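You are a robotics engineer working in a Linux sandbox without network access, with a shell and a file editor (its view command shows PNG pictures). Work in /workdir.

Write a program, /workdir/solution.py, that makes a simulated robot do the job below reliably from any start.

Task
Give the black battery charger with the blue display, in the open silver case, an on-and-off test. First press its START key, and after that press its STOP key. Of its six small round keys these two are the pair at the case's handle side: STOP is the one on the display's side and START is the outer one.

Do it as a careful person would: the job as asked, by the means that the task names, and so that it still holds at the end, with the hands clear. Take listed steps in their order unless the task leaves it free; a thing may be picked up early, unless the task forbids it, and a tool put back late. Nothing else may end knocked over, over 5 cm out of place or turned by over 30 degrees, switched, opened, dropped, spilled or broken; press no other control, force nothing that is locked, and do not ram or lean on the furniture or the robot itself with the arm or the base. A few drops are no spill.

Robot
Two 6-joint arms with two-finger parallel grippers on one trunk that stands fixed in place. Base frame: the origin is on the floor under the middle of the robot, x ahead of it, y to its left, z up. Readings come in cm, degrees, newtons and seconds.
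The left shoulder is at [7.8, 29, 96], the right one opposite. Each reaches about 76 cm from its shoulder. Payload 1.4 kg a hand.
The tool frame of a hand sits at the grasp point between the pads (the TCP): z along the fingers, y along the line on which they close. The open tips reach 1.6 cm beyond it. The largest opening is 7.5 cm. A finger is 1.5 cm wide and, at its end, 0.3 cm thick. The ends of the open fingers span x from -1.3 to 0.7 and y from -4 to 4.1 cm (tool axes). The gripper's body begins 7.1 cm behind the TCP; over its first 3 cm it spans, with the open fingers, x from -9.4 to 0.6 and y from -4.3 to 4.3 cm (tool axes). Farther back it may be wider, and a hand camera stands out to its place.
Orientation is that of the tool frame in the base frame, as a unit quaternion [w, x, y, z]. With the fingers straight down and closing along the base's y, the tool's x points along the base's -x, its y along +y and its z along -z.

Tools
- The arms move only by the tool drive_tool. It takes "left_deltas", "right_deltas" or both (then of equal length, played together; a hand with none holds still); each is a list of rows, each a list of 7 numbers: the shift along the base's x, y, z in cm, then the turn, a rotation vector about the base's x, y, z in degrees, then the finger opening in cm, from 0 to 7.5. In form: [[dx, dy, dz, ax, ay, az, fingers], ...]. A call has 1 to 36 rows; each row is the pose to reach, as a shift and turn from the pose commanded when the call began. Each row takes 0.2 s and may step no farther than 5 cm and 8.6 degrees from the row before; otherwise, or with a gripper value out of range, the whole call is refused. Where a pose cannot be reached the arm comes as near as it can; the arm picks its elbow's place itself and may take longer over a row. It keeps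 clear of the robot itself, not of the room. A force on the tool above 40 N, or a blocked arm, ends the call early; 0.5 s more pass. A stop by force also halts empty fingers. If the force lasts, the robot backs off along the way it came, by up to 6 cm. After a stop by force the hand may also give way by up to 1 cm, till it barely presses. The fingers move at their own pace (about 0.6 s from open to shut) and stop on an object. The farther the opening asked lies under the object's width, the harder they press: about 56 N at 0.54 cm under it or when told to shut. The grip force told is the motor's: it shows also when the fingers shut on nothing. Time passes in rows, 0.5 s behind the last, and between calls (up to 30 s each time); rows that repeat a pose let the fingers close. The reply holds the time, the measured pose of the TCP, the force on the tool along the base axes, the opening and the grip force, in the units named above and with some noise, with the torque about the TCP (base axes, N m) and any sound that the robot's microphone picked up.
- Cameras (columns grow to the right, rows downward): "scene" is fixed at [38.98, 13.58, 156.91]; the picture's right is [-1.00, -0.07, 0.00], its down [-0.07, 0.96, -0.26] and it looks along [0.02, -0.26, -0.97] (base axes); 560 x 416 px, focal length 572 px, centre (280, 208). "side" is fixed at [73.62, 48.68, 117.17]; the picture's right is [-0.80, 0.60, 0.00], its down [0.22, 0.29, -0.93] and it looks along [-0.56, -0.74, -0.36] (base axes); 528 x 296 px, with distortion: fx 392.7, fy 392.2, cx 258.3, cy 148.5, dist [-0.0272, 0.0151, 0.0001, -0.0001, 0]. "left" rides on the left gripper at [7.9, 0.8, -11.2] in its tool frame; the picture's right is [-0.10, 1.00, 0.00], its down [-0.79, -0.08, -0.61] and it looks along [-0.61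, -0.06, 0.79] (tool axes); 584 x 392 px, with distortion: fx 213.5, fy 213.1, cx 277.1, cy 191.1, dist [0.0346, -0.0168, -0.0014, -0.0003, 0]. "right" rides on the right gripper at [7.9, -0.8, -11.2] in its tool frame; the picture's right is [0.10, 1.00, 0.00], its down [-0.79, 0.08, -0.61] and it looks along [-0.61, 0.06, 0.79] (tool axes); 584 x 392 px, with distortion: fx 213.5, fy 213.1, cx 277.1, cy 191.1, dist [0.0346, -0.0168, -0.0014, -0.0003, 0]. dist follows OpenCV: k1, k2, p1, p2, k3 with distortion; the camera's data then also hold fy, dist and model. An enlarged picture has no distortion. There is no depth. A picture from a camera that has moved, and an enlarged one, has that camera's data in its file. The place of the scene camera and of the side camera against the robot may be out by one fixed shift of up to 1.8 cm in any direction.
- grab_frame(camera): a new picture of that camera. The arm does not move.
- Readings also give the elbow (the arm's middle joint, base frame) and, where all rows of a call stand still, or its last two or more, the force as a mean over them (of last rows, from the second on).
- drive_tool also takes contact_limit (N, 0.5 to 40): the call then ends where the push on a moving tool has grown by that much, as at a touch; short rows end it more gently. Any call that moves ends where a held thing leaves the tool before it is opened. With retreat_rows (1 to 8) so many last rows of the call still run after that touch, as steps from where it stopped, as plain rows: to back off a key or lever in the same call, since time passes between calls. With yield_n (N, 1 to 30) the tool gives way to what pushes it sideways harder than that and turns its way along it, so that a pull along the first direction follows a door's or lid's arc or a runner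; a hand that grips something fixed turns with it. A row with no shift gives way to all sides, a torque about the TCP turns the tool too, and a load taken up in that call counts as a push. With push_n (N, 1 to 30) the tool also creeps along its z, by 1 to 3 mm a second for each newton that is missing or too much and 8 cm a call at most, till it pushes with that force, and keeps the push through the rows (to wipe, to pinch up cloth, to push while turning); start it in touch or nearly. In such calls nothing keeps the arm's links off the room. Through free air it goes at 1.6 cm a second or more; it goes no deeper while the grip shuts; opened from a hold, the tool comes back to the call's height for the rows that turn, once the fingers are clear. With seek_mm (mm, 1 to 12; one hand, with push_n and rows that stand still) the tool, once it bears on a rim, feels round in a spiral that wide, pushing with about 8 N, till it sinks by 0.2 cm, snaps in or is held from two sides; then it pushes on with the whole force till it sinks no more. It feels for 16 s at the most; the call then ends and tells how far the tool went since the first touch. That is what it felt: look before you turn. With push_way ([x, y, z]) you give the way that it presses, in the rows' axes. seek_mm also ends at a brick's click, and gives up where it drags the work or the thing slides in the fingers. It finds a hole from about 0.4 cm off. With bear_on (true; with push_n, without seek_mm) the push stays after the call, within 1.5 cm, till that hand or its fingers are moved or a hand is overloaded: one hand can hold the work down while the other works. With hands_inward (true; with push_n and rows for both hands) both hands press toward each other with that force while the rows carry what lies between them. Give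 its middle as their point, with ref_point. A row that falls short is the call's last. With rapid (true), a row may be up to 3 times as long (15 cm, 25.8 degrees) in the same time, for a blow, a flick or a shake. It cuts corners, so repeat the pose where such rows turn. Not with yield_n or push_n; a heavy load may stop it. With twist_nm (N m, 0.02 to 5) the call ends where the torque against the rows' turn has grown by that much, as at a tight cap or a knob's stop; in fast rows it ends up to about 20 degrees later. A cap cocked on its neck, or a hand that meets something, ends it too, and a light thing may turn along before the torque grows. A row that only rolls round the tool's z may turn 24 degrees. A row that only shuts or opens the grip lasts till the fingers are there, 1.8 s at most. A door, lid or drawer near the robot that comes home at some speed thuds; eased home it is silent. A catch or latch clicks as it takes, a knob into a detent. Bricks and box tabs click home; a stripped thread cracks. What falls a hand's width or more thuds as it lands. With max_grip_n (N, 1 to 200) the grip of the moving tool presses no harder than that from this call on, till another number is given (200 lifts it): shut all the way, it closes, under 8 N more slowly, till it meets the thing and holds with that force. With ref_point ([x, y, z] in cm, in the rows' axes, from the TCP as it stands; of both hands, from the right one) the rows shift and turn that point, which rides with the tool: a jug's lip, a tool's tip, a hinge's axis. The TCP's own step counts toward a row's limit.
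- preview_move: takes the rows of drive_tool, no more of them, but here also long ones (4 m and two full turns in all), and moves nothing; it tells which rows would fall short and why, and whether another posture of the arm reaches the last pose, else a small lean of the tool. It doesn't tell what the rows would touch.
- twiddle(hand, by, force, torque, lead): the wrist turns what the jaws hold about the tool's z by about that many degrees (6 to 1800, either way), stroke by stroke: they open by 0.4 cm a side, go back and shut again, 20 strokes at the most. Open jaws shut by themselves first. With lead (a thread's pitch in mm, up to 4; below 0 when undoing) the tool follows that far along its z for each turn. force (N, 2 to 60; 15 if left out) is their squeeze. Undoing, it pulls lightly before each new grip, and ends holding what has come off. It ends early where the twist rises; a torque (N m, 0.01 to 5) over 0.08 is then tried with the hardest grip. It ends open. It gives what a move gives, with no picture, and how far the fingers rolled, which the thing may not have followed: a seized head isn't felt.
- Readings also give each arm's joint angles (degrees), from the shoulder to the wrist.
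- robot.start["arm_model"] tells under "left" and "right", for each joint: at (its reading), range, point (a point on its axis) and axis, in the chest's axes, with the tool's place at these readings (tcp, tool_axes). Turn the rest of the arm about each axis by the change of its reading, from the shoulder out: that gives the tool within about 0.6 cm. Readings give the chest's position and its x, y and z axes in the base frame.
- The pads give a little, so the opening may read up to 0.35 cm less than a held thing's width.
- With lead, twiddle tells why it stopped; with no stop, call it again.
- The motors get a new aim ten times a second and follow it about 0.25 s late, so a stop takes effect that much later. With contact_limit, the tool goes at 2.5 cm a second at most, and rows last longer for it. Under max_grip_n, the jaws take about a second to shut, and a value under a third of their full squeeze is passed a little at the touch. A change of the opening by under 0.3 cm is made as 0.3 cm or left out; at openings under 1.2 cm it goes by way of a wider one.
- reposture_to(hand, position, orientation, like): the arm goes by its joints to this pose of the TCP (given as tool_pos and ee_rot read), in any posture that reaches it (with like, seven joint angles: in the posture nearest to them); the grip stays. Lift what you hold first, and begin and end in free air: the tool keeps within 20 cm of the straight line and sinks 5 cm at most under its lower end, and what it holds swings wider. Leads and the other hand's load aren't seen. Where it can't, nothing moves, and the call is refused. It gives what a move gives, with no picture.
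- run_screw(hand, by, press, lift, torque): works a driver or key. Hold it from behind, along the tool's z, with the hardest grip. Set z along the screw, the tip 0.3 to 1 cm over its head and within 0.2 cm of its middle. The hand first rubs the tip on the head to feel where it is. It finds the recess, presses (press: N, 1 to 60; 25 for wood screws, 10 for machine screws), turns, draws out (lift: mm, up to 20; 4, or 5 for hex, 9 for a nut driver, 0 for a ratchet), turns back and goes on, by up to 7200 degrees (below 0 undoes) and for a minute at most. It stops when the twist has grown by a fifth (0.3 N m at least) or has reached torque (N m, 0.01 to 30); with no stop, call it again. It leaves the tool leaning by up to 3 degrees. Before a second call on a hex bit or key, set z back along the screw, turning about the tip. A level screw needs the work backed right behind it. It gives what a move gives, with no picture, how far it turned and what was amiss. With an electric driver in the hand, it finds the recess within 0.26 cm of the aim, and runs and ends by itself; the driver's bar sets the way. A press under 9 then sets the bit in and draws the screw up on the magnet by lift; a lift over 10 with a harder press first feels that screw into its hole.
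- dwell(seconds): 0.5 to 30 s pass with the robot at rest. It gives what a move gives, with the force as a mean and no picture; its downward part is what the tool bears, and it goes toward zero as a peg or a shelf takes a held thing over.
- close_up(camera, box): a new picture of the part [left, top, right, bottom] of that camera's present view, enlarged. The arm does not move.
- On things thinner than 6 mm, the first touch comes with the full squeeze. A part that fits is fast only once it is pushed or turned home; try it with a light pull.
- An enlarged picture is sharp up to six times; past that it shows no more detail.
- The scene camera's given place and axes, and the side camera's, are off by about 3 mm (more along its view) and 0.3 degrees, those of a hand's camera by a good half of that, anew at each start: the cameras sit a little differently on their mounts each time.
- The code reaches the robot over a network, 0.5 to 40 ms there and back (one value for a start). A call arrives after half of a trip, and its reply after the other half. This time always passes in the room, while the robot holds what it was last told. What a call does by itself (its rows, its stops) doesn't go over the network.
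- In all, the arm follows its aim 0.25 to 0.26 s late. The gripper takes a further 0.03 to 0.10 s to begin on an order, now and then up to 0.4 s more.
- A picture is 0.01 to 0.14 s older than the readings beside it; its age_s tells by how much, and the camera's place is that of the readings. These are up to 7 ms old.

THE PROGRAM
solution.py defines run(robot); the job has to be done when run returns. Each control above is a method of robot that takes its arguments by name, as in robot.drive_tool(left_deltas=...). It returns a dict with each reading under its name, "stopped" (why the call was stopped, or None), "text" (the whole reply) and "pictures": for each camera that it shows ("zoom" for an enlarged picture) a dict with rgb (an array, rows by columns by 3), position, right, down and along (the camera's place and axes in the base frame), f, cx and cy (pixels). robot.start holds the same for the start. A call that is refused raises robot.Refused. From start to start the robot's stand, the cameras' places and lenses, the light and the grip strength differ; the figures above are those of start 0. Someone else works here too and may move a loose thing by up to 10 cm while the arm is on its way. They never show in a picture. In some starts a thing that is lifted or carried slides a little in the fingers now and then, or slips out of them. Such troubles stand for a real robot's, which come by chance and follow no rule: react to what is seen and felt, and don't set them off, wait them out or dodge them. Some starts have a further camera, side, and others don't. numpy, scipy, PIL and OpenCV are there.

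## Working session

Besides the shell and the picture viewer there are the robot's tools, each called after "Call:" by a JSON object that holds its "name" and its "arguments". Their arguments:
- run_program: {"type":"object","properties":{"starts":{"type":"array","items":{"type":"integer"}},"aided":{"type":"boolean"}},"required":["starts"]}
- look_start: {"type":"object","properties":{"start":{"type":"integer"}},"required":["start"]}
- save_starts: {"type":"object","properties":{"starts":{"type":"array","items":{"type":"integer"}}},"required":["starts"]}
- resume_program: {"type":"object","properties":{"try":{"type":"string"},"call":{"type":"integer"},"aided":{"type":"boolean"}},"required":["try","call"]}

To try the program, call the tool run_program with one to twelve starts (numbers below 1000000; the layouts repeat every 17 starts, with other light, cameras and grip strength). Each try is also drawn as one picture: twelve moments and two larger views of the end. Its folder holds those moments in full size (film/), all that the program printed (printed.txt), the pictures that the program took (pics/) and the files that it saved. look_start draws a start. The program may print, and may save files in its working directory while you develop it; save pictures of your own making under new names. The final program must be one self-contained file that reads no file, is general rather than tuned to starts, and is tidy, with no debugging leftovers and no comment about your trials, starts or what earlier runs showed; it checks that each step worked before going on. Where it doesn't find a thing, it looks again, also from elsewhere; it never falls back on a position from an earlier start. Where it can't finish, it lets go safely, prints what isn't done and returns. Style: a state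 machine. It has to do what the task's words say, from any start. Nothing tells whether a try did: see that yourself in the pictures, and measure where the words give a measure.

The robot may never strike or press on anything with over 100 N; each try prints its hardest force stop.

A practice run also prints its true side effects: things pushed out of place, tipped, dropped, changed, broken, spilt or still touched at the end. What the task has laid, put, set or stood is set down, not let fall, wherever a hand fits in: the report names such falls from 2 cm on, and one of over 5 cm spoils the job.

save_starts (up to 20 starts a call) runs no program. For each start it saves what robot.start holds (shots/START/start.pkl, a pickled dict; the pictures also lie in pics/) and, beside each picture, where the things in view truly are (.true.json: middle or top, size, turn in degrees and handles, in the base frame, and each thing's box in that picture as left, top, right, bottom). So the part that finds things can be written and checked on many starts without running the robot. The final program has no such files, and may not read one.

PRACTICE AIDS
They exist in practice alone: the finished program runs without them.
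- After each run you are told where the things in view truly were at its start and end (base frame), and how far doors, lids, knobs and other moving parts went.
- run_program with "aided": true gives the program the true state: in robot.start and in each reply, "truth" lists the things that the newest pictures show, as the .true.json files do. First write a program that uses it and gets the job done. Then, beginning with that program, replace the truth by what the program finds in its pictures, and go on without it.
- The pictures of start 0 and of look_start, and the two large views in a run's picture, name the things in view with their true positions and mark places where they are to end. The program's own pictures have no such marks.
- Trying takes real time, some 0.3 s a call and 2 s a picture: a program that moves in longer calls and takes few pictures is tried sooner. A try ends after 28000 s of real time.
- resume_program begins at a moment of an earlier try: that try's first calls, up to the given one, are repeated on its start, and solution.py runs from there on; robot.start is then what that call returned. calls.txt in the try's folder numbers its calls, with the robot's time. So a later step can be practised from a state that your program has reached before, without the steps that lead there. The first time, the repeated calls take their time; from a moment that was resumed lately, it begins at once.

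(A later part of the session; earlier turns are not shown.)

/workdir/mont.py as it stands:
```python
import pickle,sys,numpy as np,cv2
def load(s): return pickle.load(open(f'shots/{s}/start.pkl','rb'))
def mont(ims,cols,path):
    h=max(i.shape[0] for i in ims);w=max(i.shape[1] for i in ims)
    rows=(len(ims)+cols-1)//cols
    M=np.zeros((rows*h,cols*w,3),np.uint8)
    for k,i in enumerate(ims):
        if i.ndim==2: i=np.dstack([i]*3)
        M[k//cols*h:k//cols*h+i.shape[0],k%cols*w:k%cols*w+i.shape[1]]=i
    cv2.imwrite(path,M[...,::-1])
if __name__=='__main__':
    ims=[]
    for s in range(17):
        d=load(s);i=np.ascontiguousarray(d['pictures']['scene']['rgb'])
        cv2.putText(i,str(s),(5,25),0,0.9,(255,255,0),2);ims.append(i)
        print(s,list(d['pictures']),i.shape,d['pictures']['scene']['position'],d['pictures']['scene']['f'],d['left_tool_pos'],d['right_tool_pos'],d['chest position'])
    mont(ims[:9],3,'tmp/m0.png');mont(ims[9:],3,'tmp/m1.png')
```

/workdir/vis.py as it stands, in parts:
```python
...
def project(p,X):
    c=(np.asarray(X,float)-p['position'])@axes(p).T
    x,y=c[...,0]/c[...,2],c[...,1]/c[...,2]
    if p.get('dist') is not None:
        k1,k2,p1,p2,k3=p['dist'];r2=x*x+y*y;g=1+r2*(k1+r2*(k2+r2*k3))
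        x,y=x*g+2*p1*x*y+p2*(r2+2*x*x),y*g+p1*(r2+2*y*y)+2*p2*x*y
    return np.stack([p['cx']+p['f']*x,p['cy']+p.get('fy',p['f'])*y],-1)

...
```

```bash
cd /workdir; cat > ident.py <<'E'
import pickle,numpy as np,sys
from scipy.spatial.transform import Rotation as Ro
from mont import mont
np.set_printoptions(suppress=True,linewidth=200,precision=2)
def jac(m,q):
    Rm=np.eye(3);t=np.array([0,0,96.]);A=[];Pn=[]
    for a,p,d in zip(m['axis'],m['point'],np.array(q)-m['at']):
        if not any(a): continue
        a=np.array(a)/np.linalg.norm(a);p=np.array(p)
        A.append(Rm@a);Pn.append(Rm@p+t)
        r=Ro.from_rotvec(a*np.radians(d)).as_matrix()
        t=t+Rm@(p-r@p);Rm=Rm@r
    P=Rm@m['tcp']+t
    return P,np.array([np.r_[np.cross(a,P-p),a] for a,p in zip(A,Pn)]).T
def pose(r,h='right'):
    q=r[h+'_ee_rot'];return np.array(r[h+'_tool_pos']),Ro.from_quat([*q[1:],q[0]]).as_matrix()
if __name__=='__main__':
  ims=[]
  for s in (3,4,8):
    am,M=pickle.load(open(f'runs/005_start{s}/moves.pkl','rb'));m=am['right']
    E=[];T=[];ql=None;cl=None
    for (cp,cr),r in M:
        P,R=pose(r);Pm,J=jac(m,r['right_joint angles'])
        e=np.degrees(np.linalg.solve(J,np.r_[cp-P,Ro.from_matrix(cr@R.T).as_rotvec()]))
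        tau=J.T@np.r_[np.array(r['right_ft_force'])/100,r['right_moment']]
        q=np.delete(r['right_joint angles'],2)
        if ql is not None and s!=4: print(cp-cl,'dq',(q-ql).round(1),'e',e,'lag',cp-P,'tau',tau)
        ql=q;cl=cp;E.append(e);T.append(tau)
    E=np.radians(E);T=np.array(T)
    print('K',[np.polyfit(E[:,i],T[:,i],1).round(2).tolist() for i in range(6)],'max e',np.degrees(np.percentile(E,[10,90],axis=0)))
    L=pickle.load(open(f'runs/005_start{s}/log.pkl','rb'));ims+=[L[0][2]['rgb'],L[2][2]['rgb'],L[3][2]['rgb']]
  mont(ims,3,'tmp/a.png')
E
python3 ident.py
```

```text
[ 16.91  16.67 -10.74] dq [  4.9  51.6 -53.   -0.2   1.3  50.3] e [ 0.25  0.76 -1.11  1.2   0.22  0.44] lag [-0.22  0.07 -0.26] tau [ 0.39  2.04  3.6   3.33 -0.06 -0.65]
[0. 0. 0.] dq [ 0.   0.9 -1.9  1.4 -0.1  0. ] e [0.25 0.09 0.32 0.16 0.21 0.4 ] lag [-0.25  0.05 -0.3 ] tau [ 0.19  0.4   0.86  0.86 -0.07 -0.17]
[0. 0. 0.] dq [ 0.1  0.   0.4 -0.2  0.1  0. ] e [0.17 0.   0.02 0.25 0.03 0.35] lag [-0.17  0.08 -0.04] tau [-0.16 -0.92 -1.05 -0.78 -0.02  0.1 ]
[ 1.16 -7.81  0.13] dq [-8.1 -9.7 19.  -8.1 -1.9 -7.7] e [-0.07 -0.85  0.04  0.1  -0.41  0.13] lag [0.04 0.07 0.76] tau [-0.71 -0.92 -2.17 -1.82  0.23  0.35]
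[ 0.  0. -2.] dq [ 0.   0.2  3.6 -4.3  0.   0. ] e [ 0.   -0.47 -0.03  0.14 -0.29  0.13] lag [-0.    0.09  0.44] tau [-0.47 -0.8  -1.56 -1.19  0.15  0.26]
[ 0.  0. -1.] dq [-0.1  0.1  1.5 -2.   0.  -0.1] e [-0.01 -0.15  0.16  0.01 -0.44  0.14] lag [-0.1   0.08  0.08] tau [-0.49 -0.23 -0.92 -0.83  0.17  0.21]
[ 0.  0. -1.] dq [ 0.1  0.   1.8 -2.1  0.   0.1] e [-0.    0.33 -0.34  0.23 -0.32  0.07] lag [-0.03  0.08 -0.11] tau [-0.12 -0.2  -0.41 -0.28  0.08  0.08]
[0. 0. 1.] dq [-0.1  0.  -1.1  1.8  0.  -0.1] e [-0.01 -0.08 -0.67  0.45 -0.39  0.13] lag [0.1  0.16 0.41] tau [ 0.87  1.1   1.6   1.07 -0.15 -0.2 ]
[0. 0. 1.] dq [ 0.1 -0.1 -0.9  1.5  0.   0. ] e [-0.01 -0.54 -1.13  0.72 -0.27  0.17] lag [0.29 0.21 1.03] tau [ 0.31  0.83  0.52  0.09  0.01 -0.05]
[0. 0. 1.] dq [-0.1 -0.1 -1.8  2.2  0.   0. ] e [-0.02 -0.85 -0.95  0.61 -0.31  0.17] lag [0.28 0.21 1.23] tau [ 0.56  1.31  0.84  0.18 -0.02 -0.06]
[0. 0. 1.] dq [ 0.1 -0.3 -2.4  2.5  0.   0. ] e [ 0.   -0.67 -0.62  0.35 -0.27  0.18] lag [0.18 0.17 0.92] tau [ 0.15  1.12  1.07  0.52  0.1  -0.13]
[0. 0. 1.] dq [ 0.  -0.2 -1.3  1.7  0.   0. ] e [-0.01 -0.78 -0.94  0.52 -0.3   0.18] lag [0.24 0.2  1.17] tau [-0.08  1.25  0.72  0.07  0.18 -0.06]
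[ 0.  0. -1.] dq [ 0.   0.   1.2 -1.5  0.   0. ] e [-0.03 -0.5  -0.39  0.11 -0.3   0.16] lag [0.16 0.14 0.67] tau [-0.35 -0.41 -1.53 -1.41  0.12  0.27]
[ 0.  0. -1.] dq [ 0.   0.1  1.5 -2.   0.   0.1] e [-0.08 -0.39  0.07 -0.05 -0.29  0.2 ] lag [0.05 0.03 0.34] tau [-0.2  -0.98 -1.72 -1.28  0.03  0.23]
[ 0.  0. -1.] dq [ 0.   0.   1.3 -1.7  0.   0. ] e [-0.02 -0.05  0.42 -0.47 -0.25  0.2 ] lag [-0.01  0.05 -0.11] tau [ 0.23 -0.95 -1.21 -0.75 -0.11  0.15]
[0. 1. 0.] dq [ 0.7  0.7 -1.8  0.6  0.   0.8] e [ 0.26  0.59 -0.26  0.16 -0.06  0.28] lag [-0.15  0.21 -0.4 ] tau [ 0.38  0.41  1.63  1.5  -0.1  -0.31]
[0. 1. 0.] dq [ 1.1  1.3 -2.3  0.8  0.   0.9] e [ 0.16  0.6  -0.39  0.33  0.24  0.3 ] lag [-0.07  0.05 -0.39] tau [ 0.13  0.98  1.81  1.39 -0.02 -0.3 ]
[ 0.  -0.5  0. ] dq [-0.2  0.   0.5 -0.2  0.   0. ] e [-0.12 -0.1   0.45 -0.04  0.11 -0.12] lag [-0.08 -0.21 -0.17] tau [-0.36 -0.8  -0.93 -0.57  0.07  0.08]
[ 0.  -0.5  0. ] dq [-0.4  0.   1.2 -0.4  0.  -0.4] e [-0.23 -0.7   0.36 -0.12 -0.02 -0.24] lag [ 0.1  -0.19  0.44] tau [-0.16 -0.61 -1.17 -0.91  0.01  0.21]
[ 0. -1.  0.] dq [-1.1 -0.6  2.3 -1.  -0.1 -1. ] e [-0.17 -1.41  0.45 -0.23 -0.38 -0.23] lag [0.13 0.   1.06] tau [-0.57 -0.49 -1.72 -1.51  0.19  0.32]
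[-1.  0.  0.] dq [ 0.2 -2.7  4.1 -1.7  0.   0.1] e [ 0.22 -1.2   0.68 -0.41 -0.06  0.28] lag [-0.06  0.21  0.73] tau [-0.73 -0.64 -1.88 -1.55  0.23  0.28]
[-1.  0.  0.] dq [ 0.4 -2.6  4.7 -2.1  0.1  0.4] e [ 0.29 -0.76 -0.24  0.09 -0.04  0.28] lag [0.07 0.33 0.78] tau [-0.37 -0.44 -1.86 -1.56  0.15  0.29]
[1. 0. 0.] dq [-0.2  0.5 -3.3  1.2 -0.1 -0.1] e [-0.03  0.99 -0.84  0.62 -0.11 -0.06] lag [-0.    0.   -0.47] tau [ 0.36  0.7   1.84  1.48 -0.08 -0.23]
[1. 0. 0.] dq [-0.4  2.8 -4.3  1.9  0.  -0.4] e [-0.23  0.69 -0.9   0.68 -0.37 -0.26] lag [ 0.08 -0.09 -0.18] tau [ 0.48  0.36  1.67  1.51 -0.17 -0.21]
[ 0.  0. -1.] dq [-0.1  0.3  0.3 -1.2  0.  -0.1] e [-0.11  0.8   0.32 -0.22 -0.32 -0.1 ] lag [-0.17 -0.1  -0.85] tau [-0.14 -0.97 -0.57 -0.07 -0.01  0.06]
[ 0.  0. -1.] dq [ 0.   0.7  1.1 -1.5  0.   0. ] e [-0.1   0.39  0.96 -0.78 -0.25 -0.04] lag [-0.19 -0.12 -0.77] tau [ 0.09 -0.46 -0.21  0.03 -0.05  0.06]
[0. 0. 0.] dq [0. 0. 0. 0. 0. 0.] e [-0.09  0.42  0.88 -0.74 -0.25 -0.04] lag [-0.18 -0.11 -0.76] tau [-0.14 -0.19  0.07  0.21  0.02 -0.01]
[0. 0. 0.] dq [0. 0. 0. 0. 0. 0.] e [-0.08  0.42  0.83 -0.69 -0.24 -0.03] lag [-0.18 -0.1  -0.74] tau [ 0.05 -0.49 -0.29 -0.04 -0.05  0.08]
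[0. 0. 0.] dq [0.  0.  0.1 0.  0.  0. ] e [-0.09  0.44  0.77 -0.65 -0.25 -0.03] lag [-0.17 -0.1  -0.73] tau [-0.09 -0.48 -0.29 -0.04  0.01  0.03]
K [[8.7, -0.03], [13.9, -0.01], [-79.16, -0.23], [76.15, -0.2], [-8.46, -0.0], [-13.11, 0.06]] max e [[-0.12 -0.87 -0.94 -0.65 -0.38 -0.13]
 [ 0.25  0.7   0.79  0.63  0.12  0.35]]
K [[-16.84, 0.03], [-1.59, -0.04], [-117.89, -0.4], [93.27, -0.14], [2.54, 0.0], [-15.76, -0.02]] max e [[-0.33 -0.85 -0.79 -0.52 -0.48 -0.45]
 [ 0.27  1.07  0.62  0.66  0.11  0.3 ]]
[25.46 17.38 -9.02] dq [  2.   68.5 -69.1  -1.1   1.5  47.3] e [ 0.28  0.71 -0.8   1.04  0.07  0.29] lag [-0.26  0.19 -0.46] tau [ 0.17  1.78  3.59  2.83 -0.19 -0.61]
[0. 0. 0.] dq [0.  0.  0.  0.1 0.  0. ] e [ 0.26  0.73 -0.78  0.87  0.02  0.34] lag [-0.21  0.2  -0.45] tau [-0.44  0.94  1.92  1.52  0.03 -0.32]
[0. 0. 0.] dq [ 0.   0.4 -0.6  0.5 -0.1  0. ] e [ 0.27  0.43 -0.22  0.47  0.06  0.33] lag [-0.25  0.18 -0.41] tau [-0.42  0.69  1.69  1.38  0.03 -0.28]
[ 2.59 -7.3   1.17] dq [-7.8 -1.5  2.3  0.5 -4.4 -6.2] e [-0.23 -1.36  0.93 -0.19 -0.28 -0.34] lag [-0.06 -0.21  0.84] tau [ 0.69  0.68  0.05 -0.25 -0.03  0.1 ]
[ 0.  0. -2.] dq [ 0.   0.1  2.9 -3.   0.1  0. ] e [-0.23 -0.44  0.69 -0.71 -0.3  -0.34] lag [ 0.07 -0.15  0.17] tau [ 0.13 -0.31 -1.21 -1.02  0.05  0.28]
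[ 0.  0. -1.] dq [ 0.   0.1  1.1 -1.6  0.   0. ] e [-0.2   0.02  0.86 -1.06 -0.23 -0.29] lag [ 0.03 -0.15 -0.34] tau [ 0.92 -0.33 -0.03  0.12 -0.26  0.03]
[ 0.  0. -1.] dq [ 0.   0.1  0.8 -1.7  0.   0. ] e [-0.23  0.6   1.05 -1.05 -0.29 -0.35] lag [-0.15 -0.24 -1.07] tau [-0.47 -1.64 -1.09 -0.38  0.03  0.1 ]
[0. 0. 1.] dq [ 0.  -0.1  0.   1.   0.   0. ] e [-0.22  0.03 -0.1  -0.27 -0.25 -0.4 ] lag [ 0.17 -0.11  0.1 ] tau [ 0.44  0.9   1.96  1.46 -0.2  -0.24]
[0. 0. 1.] dq [-0.1 -0.1 -0.9  1.4  0.   0. ] e [-0.23 -0.54 -0.21  0.05 -0.34 -0.31] lag [ 0.2  -0.08  0.7 ] tau [ 0.63  1.32  1.38  0.78 -0.13 -0.1 ]
[0. 0. 1.] dq [ 0.  -0.1 -1.4  1.9 -0.1  0. ] e [-0.16 -1.01  0.02 -0.13 -0.18 -0.32] lag [ 0.22 -0.04  1.06] tau [-0.07  1.38  0.72  0.14  0.21  0.03]
[0. 0. 1.] dq [ 0.  -0.2 -1.3  1.7  0.   0. ] e [-0.17 -1.19 -0.35  0.17 -0.22 -0.31] lag [ 0.28 -0.02  1.42] tau [ 0.18  1.11  0.61  0.13  0.05 -0.02]
[0. 0. 1.] dq [ 0.  -0.4 -1.9  2.2  0.  -0.1] e [-0.11 -1.17  0.12 -0.08 -0.15 -0.28] lag [ 0.14 -0.03  1.14] tau [-0.02  0.83  0.03 -0.34  0.15  0.11]
[ 0.  0. -1.] dq [ 0.   0.   1.3 -1.6  0.   0. ] e [-0.15 -0.88  0.52 -0.7  -0.26 -0.29] lag [ 0.16 -0.03  0.73] tau [-0.32  0.1  -0.89 -0.9   0.23  0.22]
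[ 0.  0. -1.] dq [ 0.   0.1  1.1 -1.5  0.   0. ] e [-0.15 -0.43  0.64 -0.84 -0.23 -0.27] lag [ 0.1  -0.06  0.21] tau [ 0.16 -0.48 -1.33 -1.07  0.07  0.26]
[ 0.  0. -1.] dq [ 0.   0.1  1.4 -1.7  0.   0. ] e [-0.13 -0.03  0.54 -0.96 -0.26 -0.31] lag [ 0.1  -0.03 -0.11] tau [-0.34 -0.52 -0.89 -0.62  0.14  0.19]
[0. 1. 0.] dq [ 0.5  0.1 -0.7 -0.1  0.3  0.4] e [ 0.34  1.09 -1.    0.2  -0.02  0.1 ] lag [ 0.01  0.4  -0.51] tau [-0.53 -0.35  0.25  0.35  0.06 -0.09]
[0. 1. 0.] dq [ 1.2  1.1 -2.1  0.5  0.4  0.7] e [ 0.11  1.15 -0.98  0.6   0.17  0.38] lag [ 0.02  0.08 -0.69] tau [ 0.49  1.36  2.27  1.65 -0.23 -0.37]
[ 0.  -0.5  0. ] dq [-0.2  0.   0.1 -0.1  0.  -0.1] e [-0.15  0.47  0.2   0.01 -0.12 -0.05] lag [-0.09 -0.18 -0.63] tau [-0.33 -0.17 -0.16 -0.1   0.04  0.03]
[ 0.  -0.5  0. ] dq [-0.3  0.   1.1 -0.2 -0.1 -0.2] e [-0.38  0.14 -0.38  0.21 -0.32 -0.29] lag [ 0.19 -0.27  0.07] tau [ 0.34 -0.95 -1.41 -0.95 -0.04  0.22]
[ 0. -1.  0.] dq [-1.   0.   2.4 -0.8 -0.3 -0.6] e [-0.32 -1.22 -0.16 -0.2  -0.44 -0.44] lag [ 0.41 -0.07  1.42] tau [-0.02  0.15 -1.18 -1.14  0.22  0.25]
[-1.  0.  0.] dq [ 0.2 -2.9  4.4 -2.3  0.   0. ] e [-0.14 -0.94  0.27 -0.25 -0.4  -0.14] lag [0.12 0.01 0.86] tau [-0.34 -0.53 -1.61 -1.22  0.21  0.23]
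[-1.  0.  0.] dq [ 0.1 -2.3  4.3 -1.7  0.   0.1] e [ 0.19 -0.95  0.19 -0.48  0.    0.13] lag [0.15 0.27 0.94] tau [-0.6   0.04 -1.35 -1.16  0.32  0.2 ]
[1. 0. 0.] dq [-0.2  0.5 -3.9  1.   0.  -0.1] e [-0.04  0.87 -0.03  0.3  -0.37 -0.21] lag [-0.25 -0.04 -0.93] tau [-0.1   0.34  1.77  1.44 -0.13 -0.21]
[1. 0. 0.] dq [-0.2  2.7 -4.2  2.1 -0.2 -0.2] e [-0.26  0.85 -0.84  0.66 -0.4  -0.34] lag [ 0.05 -0.16 -0.46] tau [ 0.84  0.77  1.73  1.3  -0.32 -0.2 ]
[ 0.  0. -1.] dq [ 0.   0.7  0.  -0.6  0.   0. ] e [-0.24  0.75  0.34 -0.61 -0.35 -0.28] lag [-0.01 -0.18 -0.85] tau [ 0.85 -0.29  0.52  0.63 -0.31 -0.07]
[ 0.  0. -1.] dq [ 0.   0.9  0.3 -1.5  0.1  0. ] e [-0.28  0.61  0.89 -0.68 -0.44 -0.36] lag [-0.2  -0.28 -1.05] tau [-0.18 -0.78 -0.66 -0.31  0.05  0.13]
[0. 0. 0.] dq [0. 0. 0. 0. 0. 0.] e [-0.28  0.63  0.8  -0.61 -0.43 -0.35] lag [-0.19 -0.27 -1.03] tau [ 0.29 -1.27 -0.85 -0.29 -0.14  0.13]
[0. 0. 0.] dq [ 0.   0.   0.1  0.  -0.1  0. ] e [-0.27  0.63  0.75 -0.56 -0.43 -0.35] lag [-0.19 -0.26 -1.01] tau [ 0.45 -1.68 -1.15 -0.43 -0.2   0.15]
[0. 0. 0.] dq [0. 0. 0. 0. 0. 0.] e [-0.25  0.55  0.86 -0.59 -0.42 -0.33] lag [-0.22 -0.25 -0.99] tau [-0.43 -1.05 -0.81 -0.34  0.08  0.1 ]
K [[-57.81, -0.05], [-13.59, 0.05], [-87.31, 0.31], [74.89, 0.35], [2.61, 0.0], [-24.07, -0.06]] max e [[-0.28 -1.17 -0.8  -0.96 -0.43 -0.36]
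 [ 0.26  0.85  0.87  0.61  0.06  0.33]]
```

View /workdir/tmp/a.png

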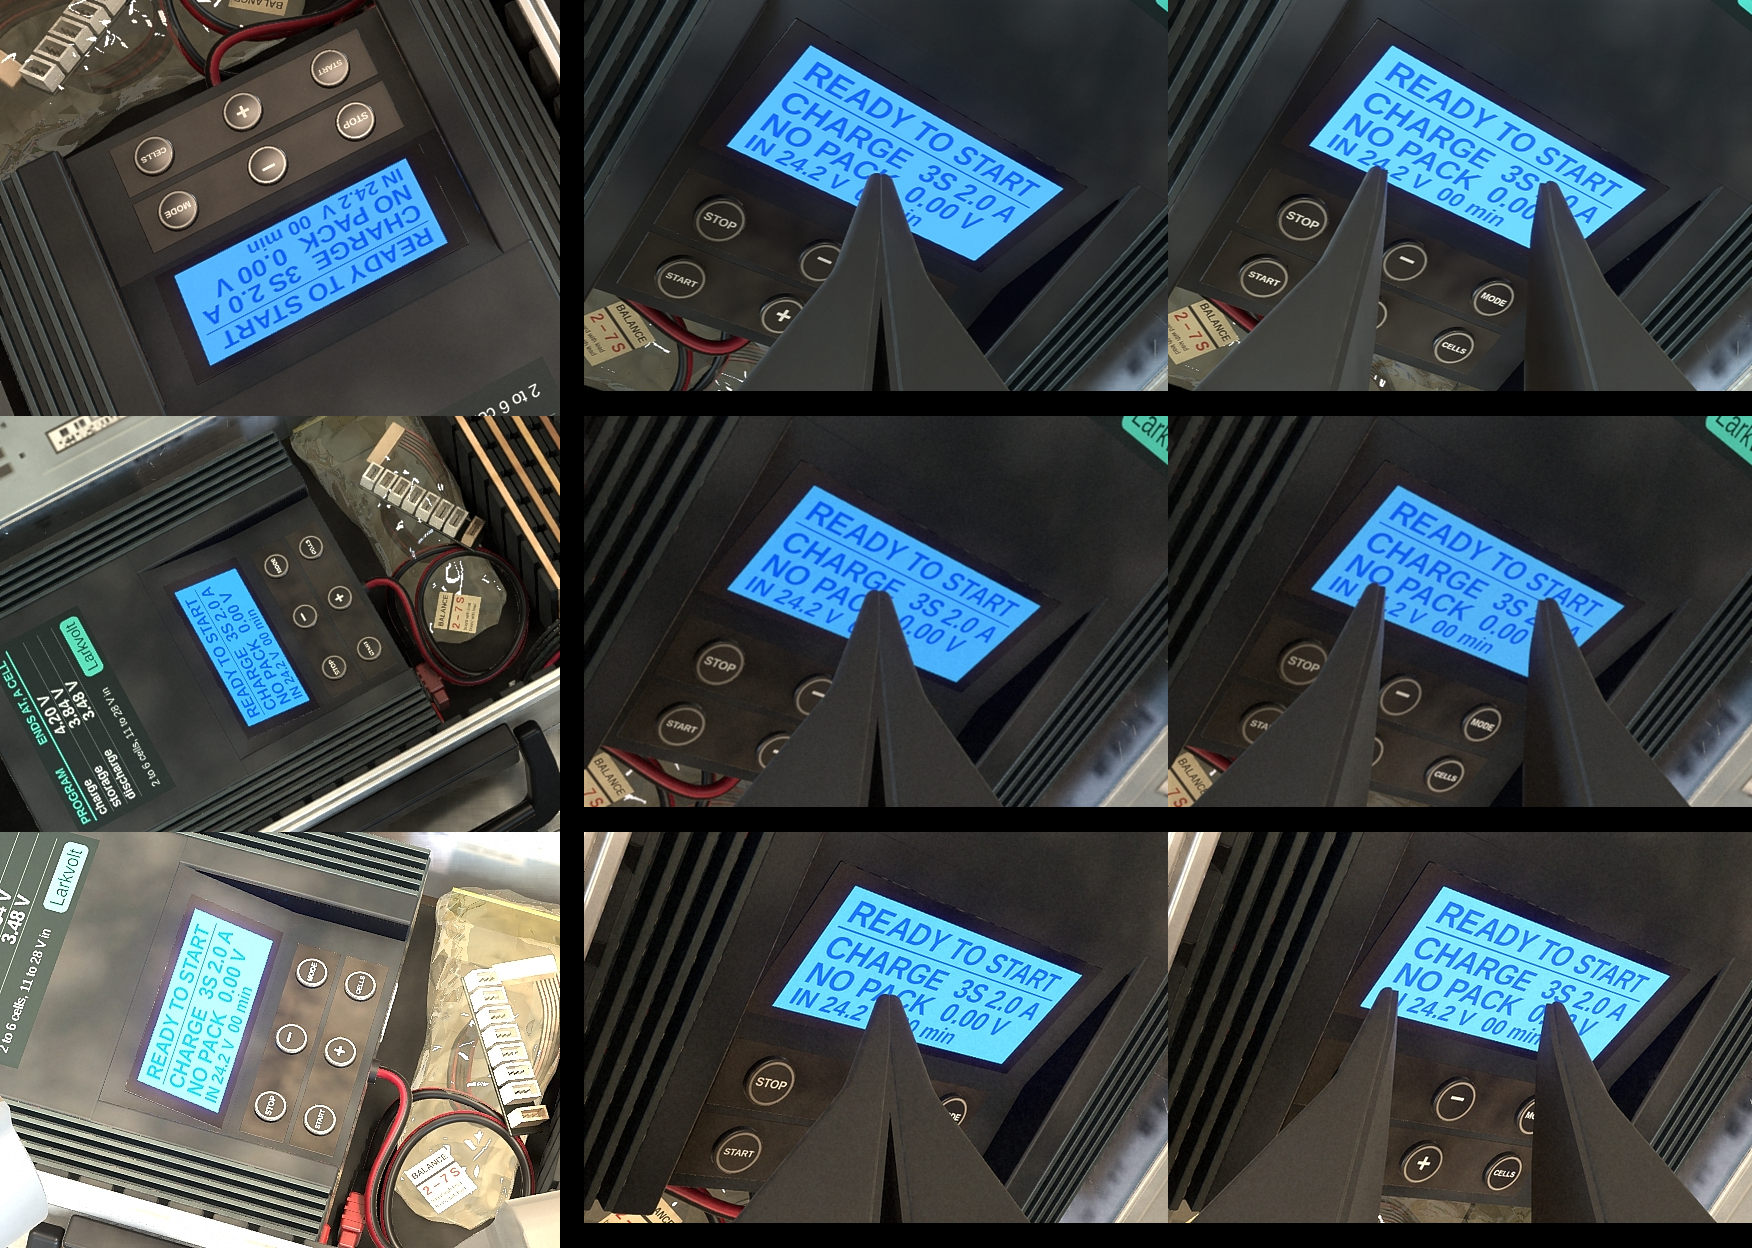

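```bash
cd /workdir; cat > tip2.py <<'E'
import pickle
from vis import *
np.set_printoptions(suppress=True,precision=2)
def pose(r,h='right'):
    q=r[h+'_ee_rot'];return np.array(r[h+'_tool_pos']),Rotation.from_quat([*q[1:],q[0]]).as_matrix()
def apex(p,P,R,y):
    c=project(p,P+R@[.42,y,1.5]);px=p['f']/15
    b=p['rgb'][...,2].astype(np.float32)
    s=np.arange(-.6,.601,.005)*px
    U,V=np.meshgrid(c[0]+s,c[1]+s)
    w=cv2.remap(b,U.astype(np.float32),V.astype(np.float32),1)
    m=(w<(np.percentile(w,80)+np.percentile(w,3))/2).astype(np.uint8)
    n,lab,st,_=cv2.connectedComponentsWithStats(m)
    k=1+st[1:,4].argmax();top=st[k,1]
    band=lab[top:top+16]==k
    return c,np.array([U[top:top+16][band].mean(),V[top,0]])
for s in (3,4,8):
    L=pickle.load(open(f'runs/005_start{s}/log.pkl','rb'))
    _,r,p=L[2];P,R=pose(r);c,a=apex(p,P,R,0);print(s,p['f'],(R.T@(p['position']-P)),'closed',(a-c)/p['f']*15)
    _,r,p=L[3];P,R=pose(r);o=r['right_opening']/2+.12
    c0,a0=apex(p,P,R,o);c1,a1=apex(p,P,R,-o)
    print('   open',r['right_opening'],((a0+a1)-(c0+c1))/2/p['f']*15,'depth',15*(np.linalg.norm(c0-c1)/np.linalg.norm(a0-a1)-1))
E
python3 tip2.py
```

```text
3 890.5 [  7.93  -0.77 -11.37] closed [-0.04  0.01]
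   open 2.48 [-0.17 -0.01] depth -1.879357946636246
4 890.5 [  7.92  -0.68 -11.31] closed [-0.04  0.02]
   open 2.51 [-0.02  0.03] depth -0.7121552893329042
8 890.5 [  7.93  -0.65 -11.36] closed [ 0.15 -0.18]
   open 2.51 [-0.04 -0.38] depth -2.101387935695309
```

```bash
cd /workdir; cat > tip3.py <<'E'
import pickle
from vis import *
from mont import mont,load
def pose(r,h='right'):
    q=r[h+'_ee_rot'];return np.array(r[h+'_tool_pos']),Rotation.from_quat([*q[1:],q[0]]).as_matrix()
def crop(p,P,R,y,n=160,half=.8):
    c=np.array([.42,y,1.5]);up=np.array([.86,0,.5]);s=np.linspace(-half,half,n)
    X=c+s[None,:,None]*[0,1,0]-s[:,None,None]*up
    u=project(p,X@R.T+P).astype(np.float32)
    im=cv2.remap(p['rgb'],u[...,0],u[...,1],cv2.INTER_CUBIC);im=(255*(im/255.)**.6).astype(np.uint8)
    cv2.line(im,(n//2,0),(n//2,n),(255,255,0));cv2.line(im,(0,n//2),(n,n//2),(255,255,0));return im
ims=[]
for s in (3,4,8):
    L=pickle.load(open(f'runs/005_start{s}/log.pkl','rb'))
    _,r,p=L[2];P,R=pose(r);ims.append(crop(p,P,R,0,240))
    _,r,p=L[3];P,R=pose(r);o=r['right_opening']/2+.12
    ims+=[crop(p,P,R,-o,240),crop(p,P,R,o,240)]
    r=load(s);p=r['pictures']['right'];P,R=pose(r);o=r['right_opening']/2+.12
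    ims+=[crop(p,P,R,-o,240),crop(p,P,R,o,240)]
mont(ims,5,'tmp/a.png')
E
python3 tip3.py
```

```text
(no output)
```

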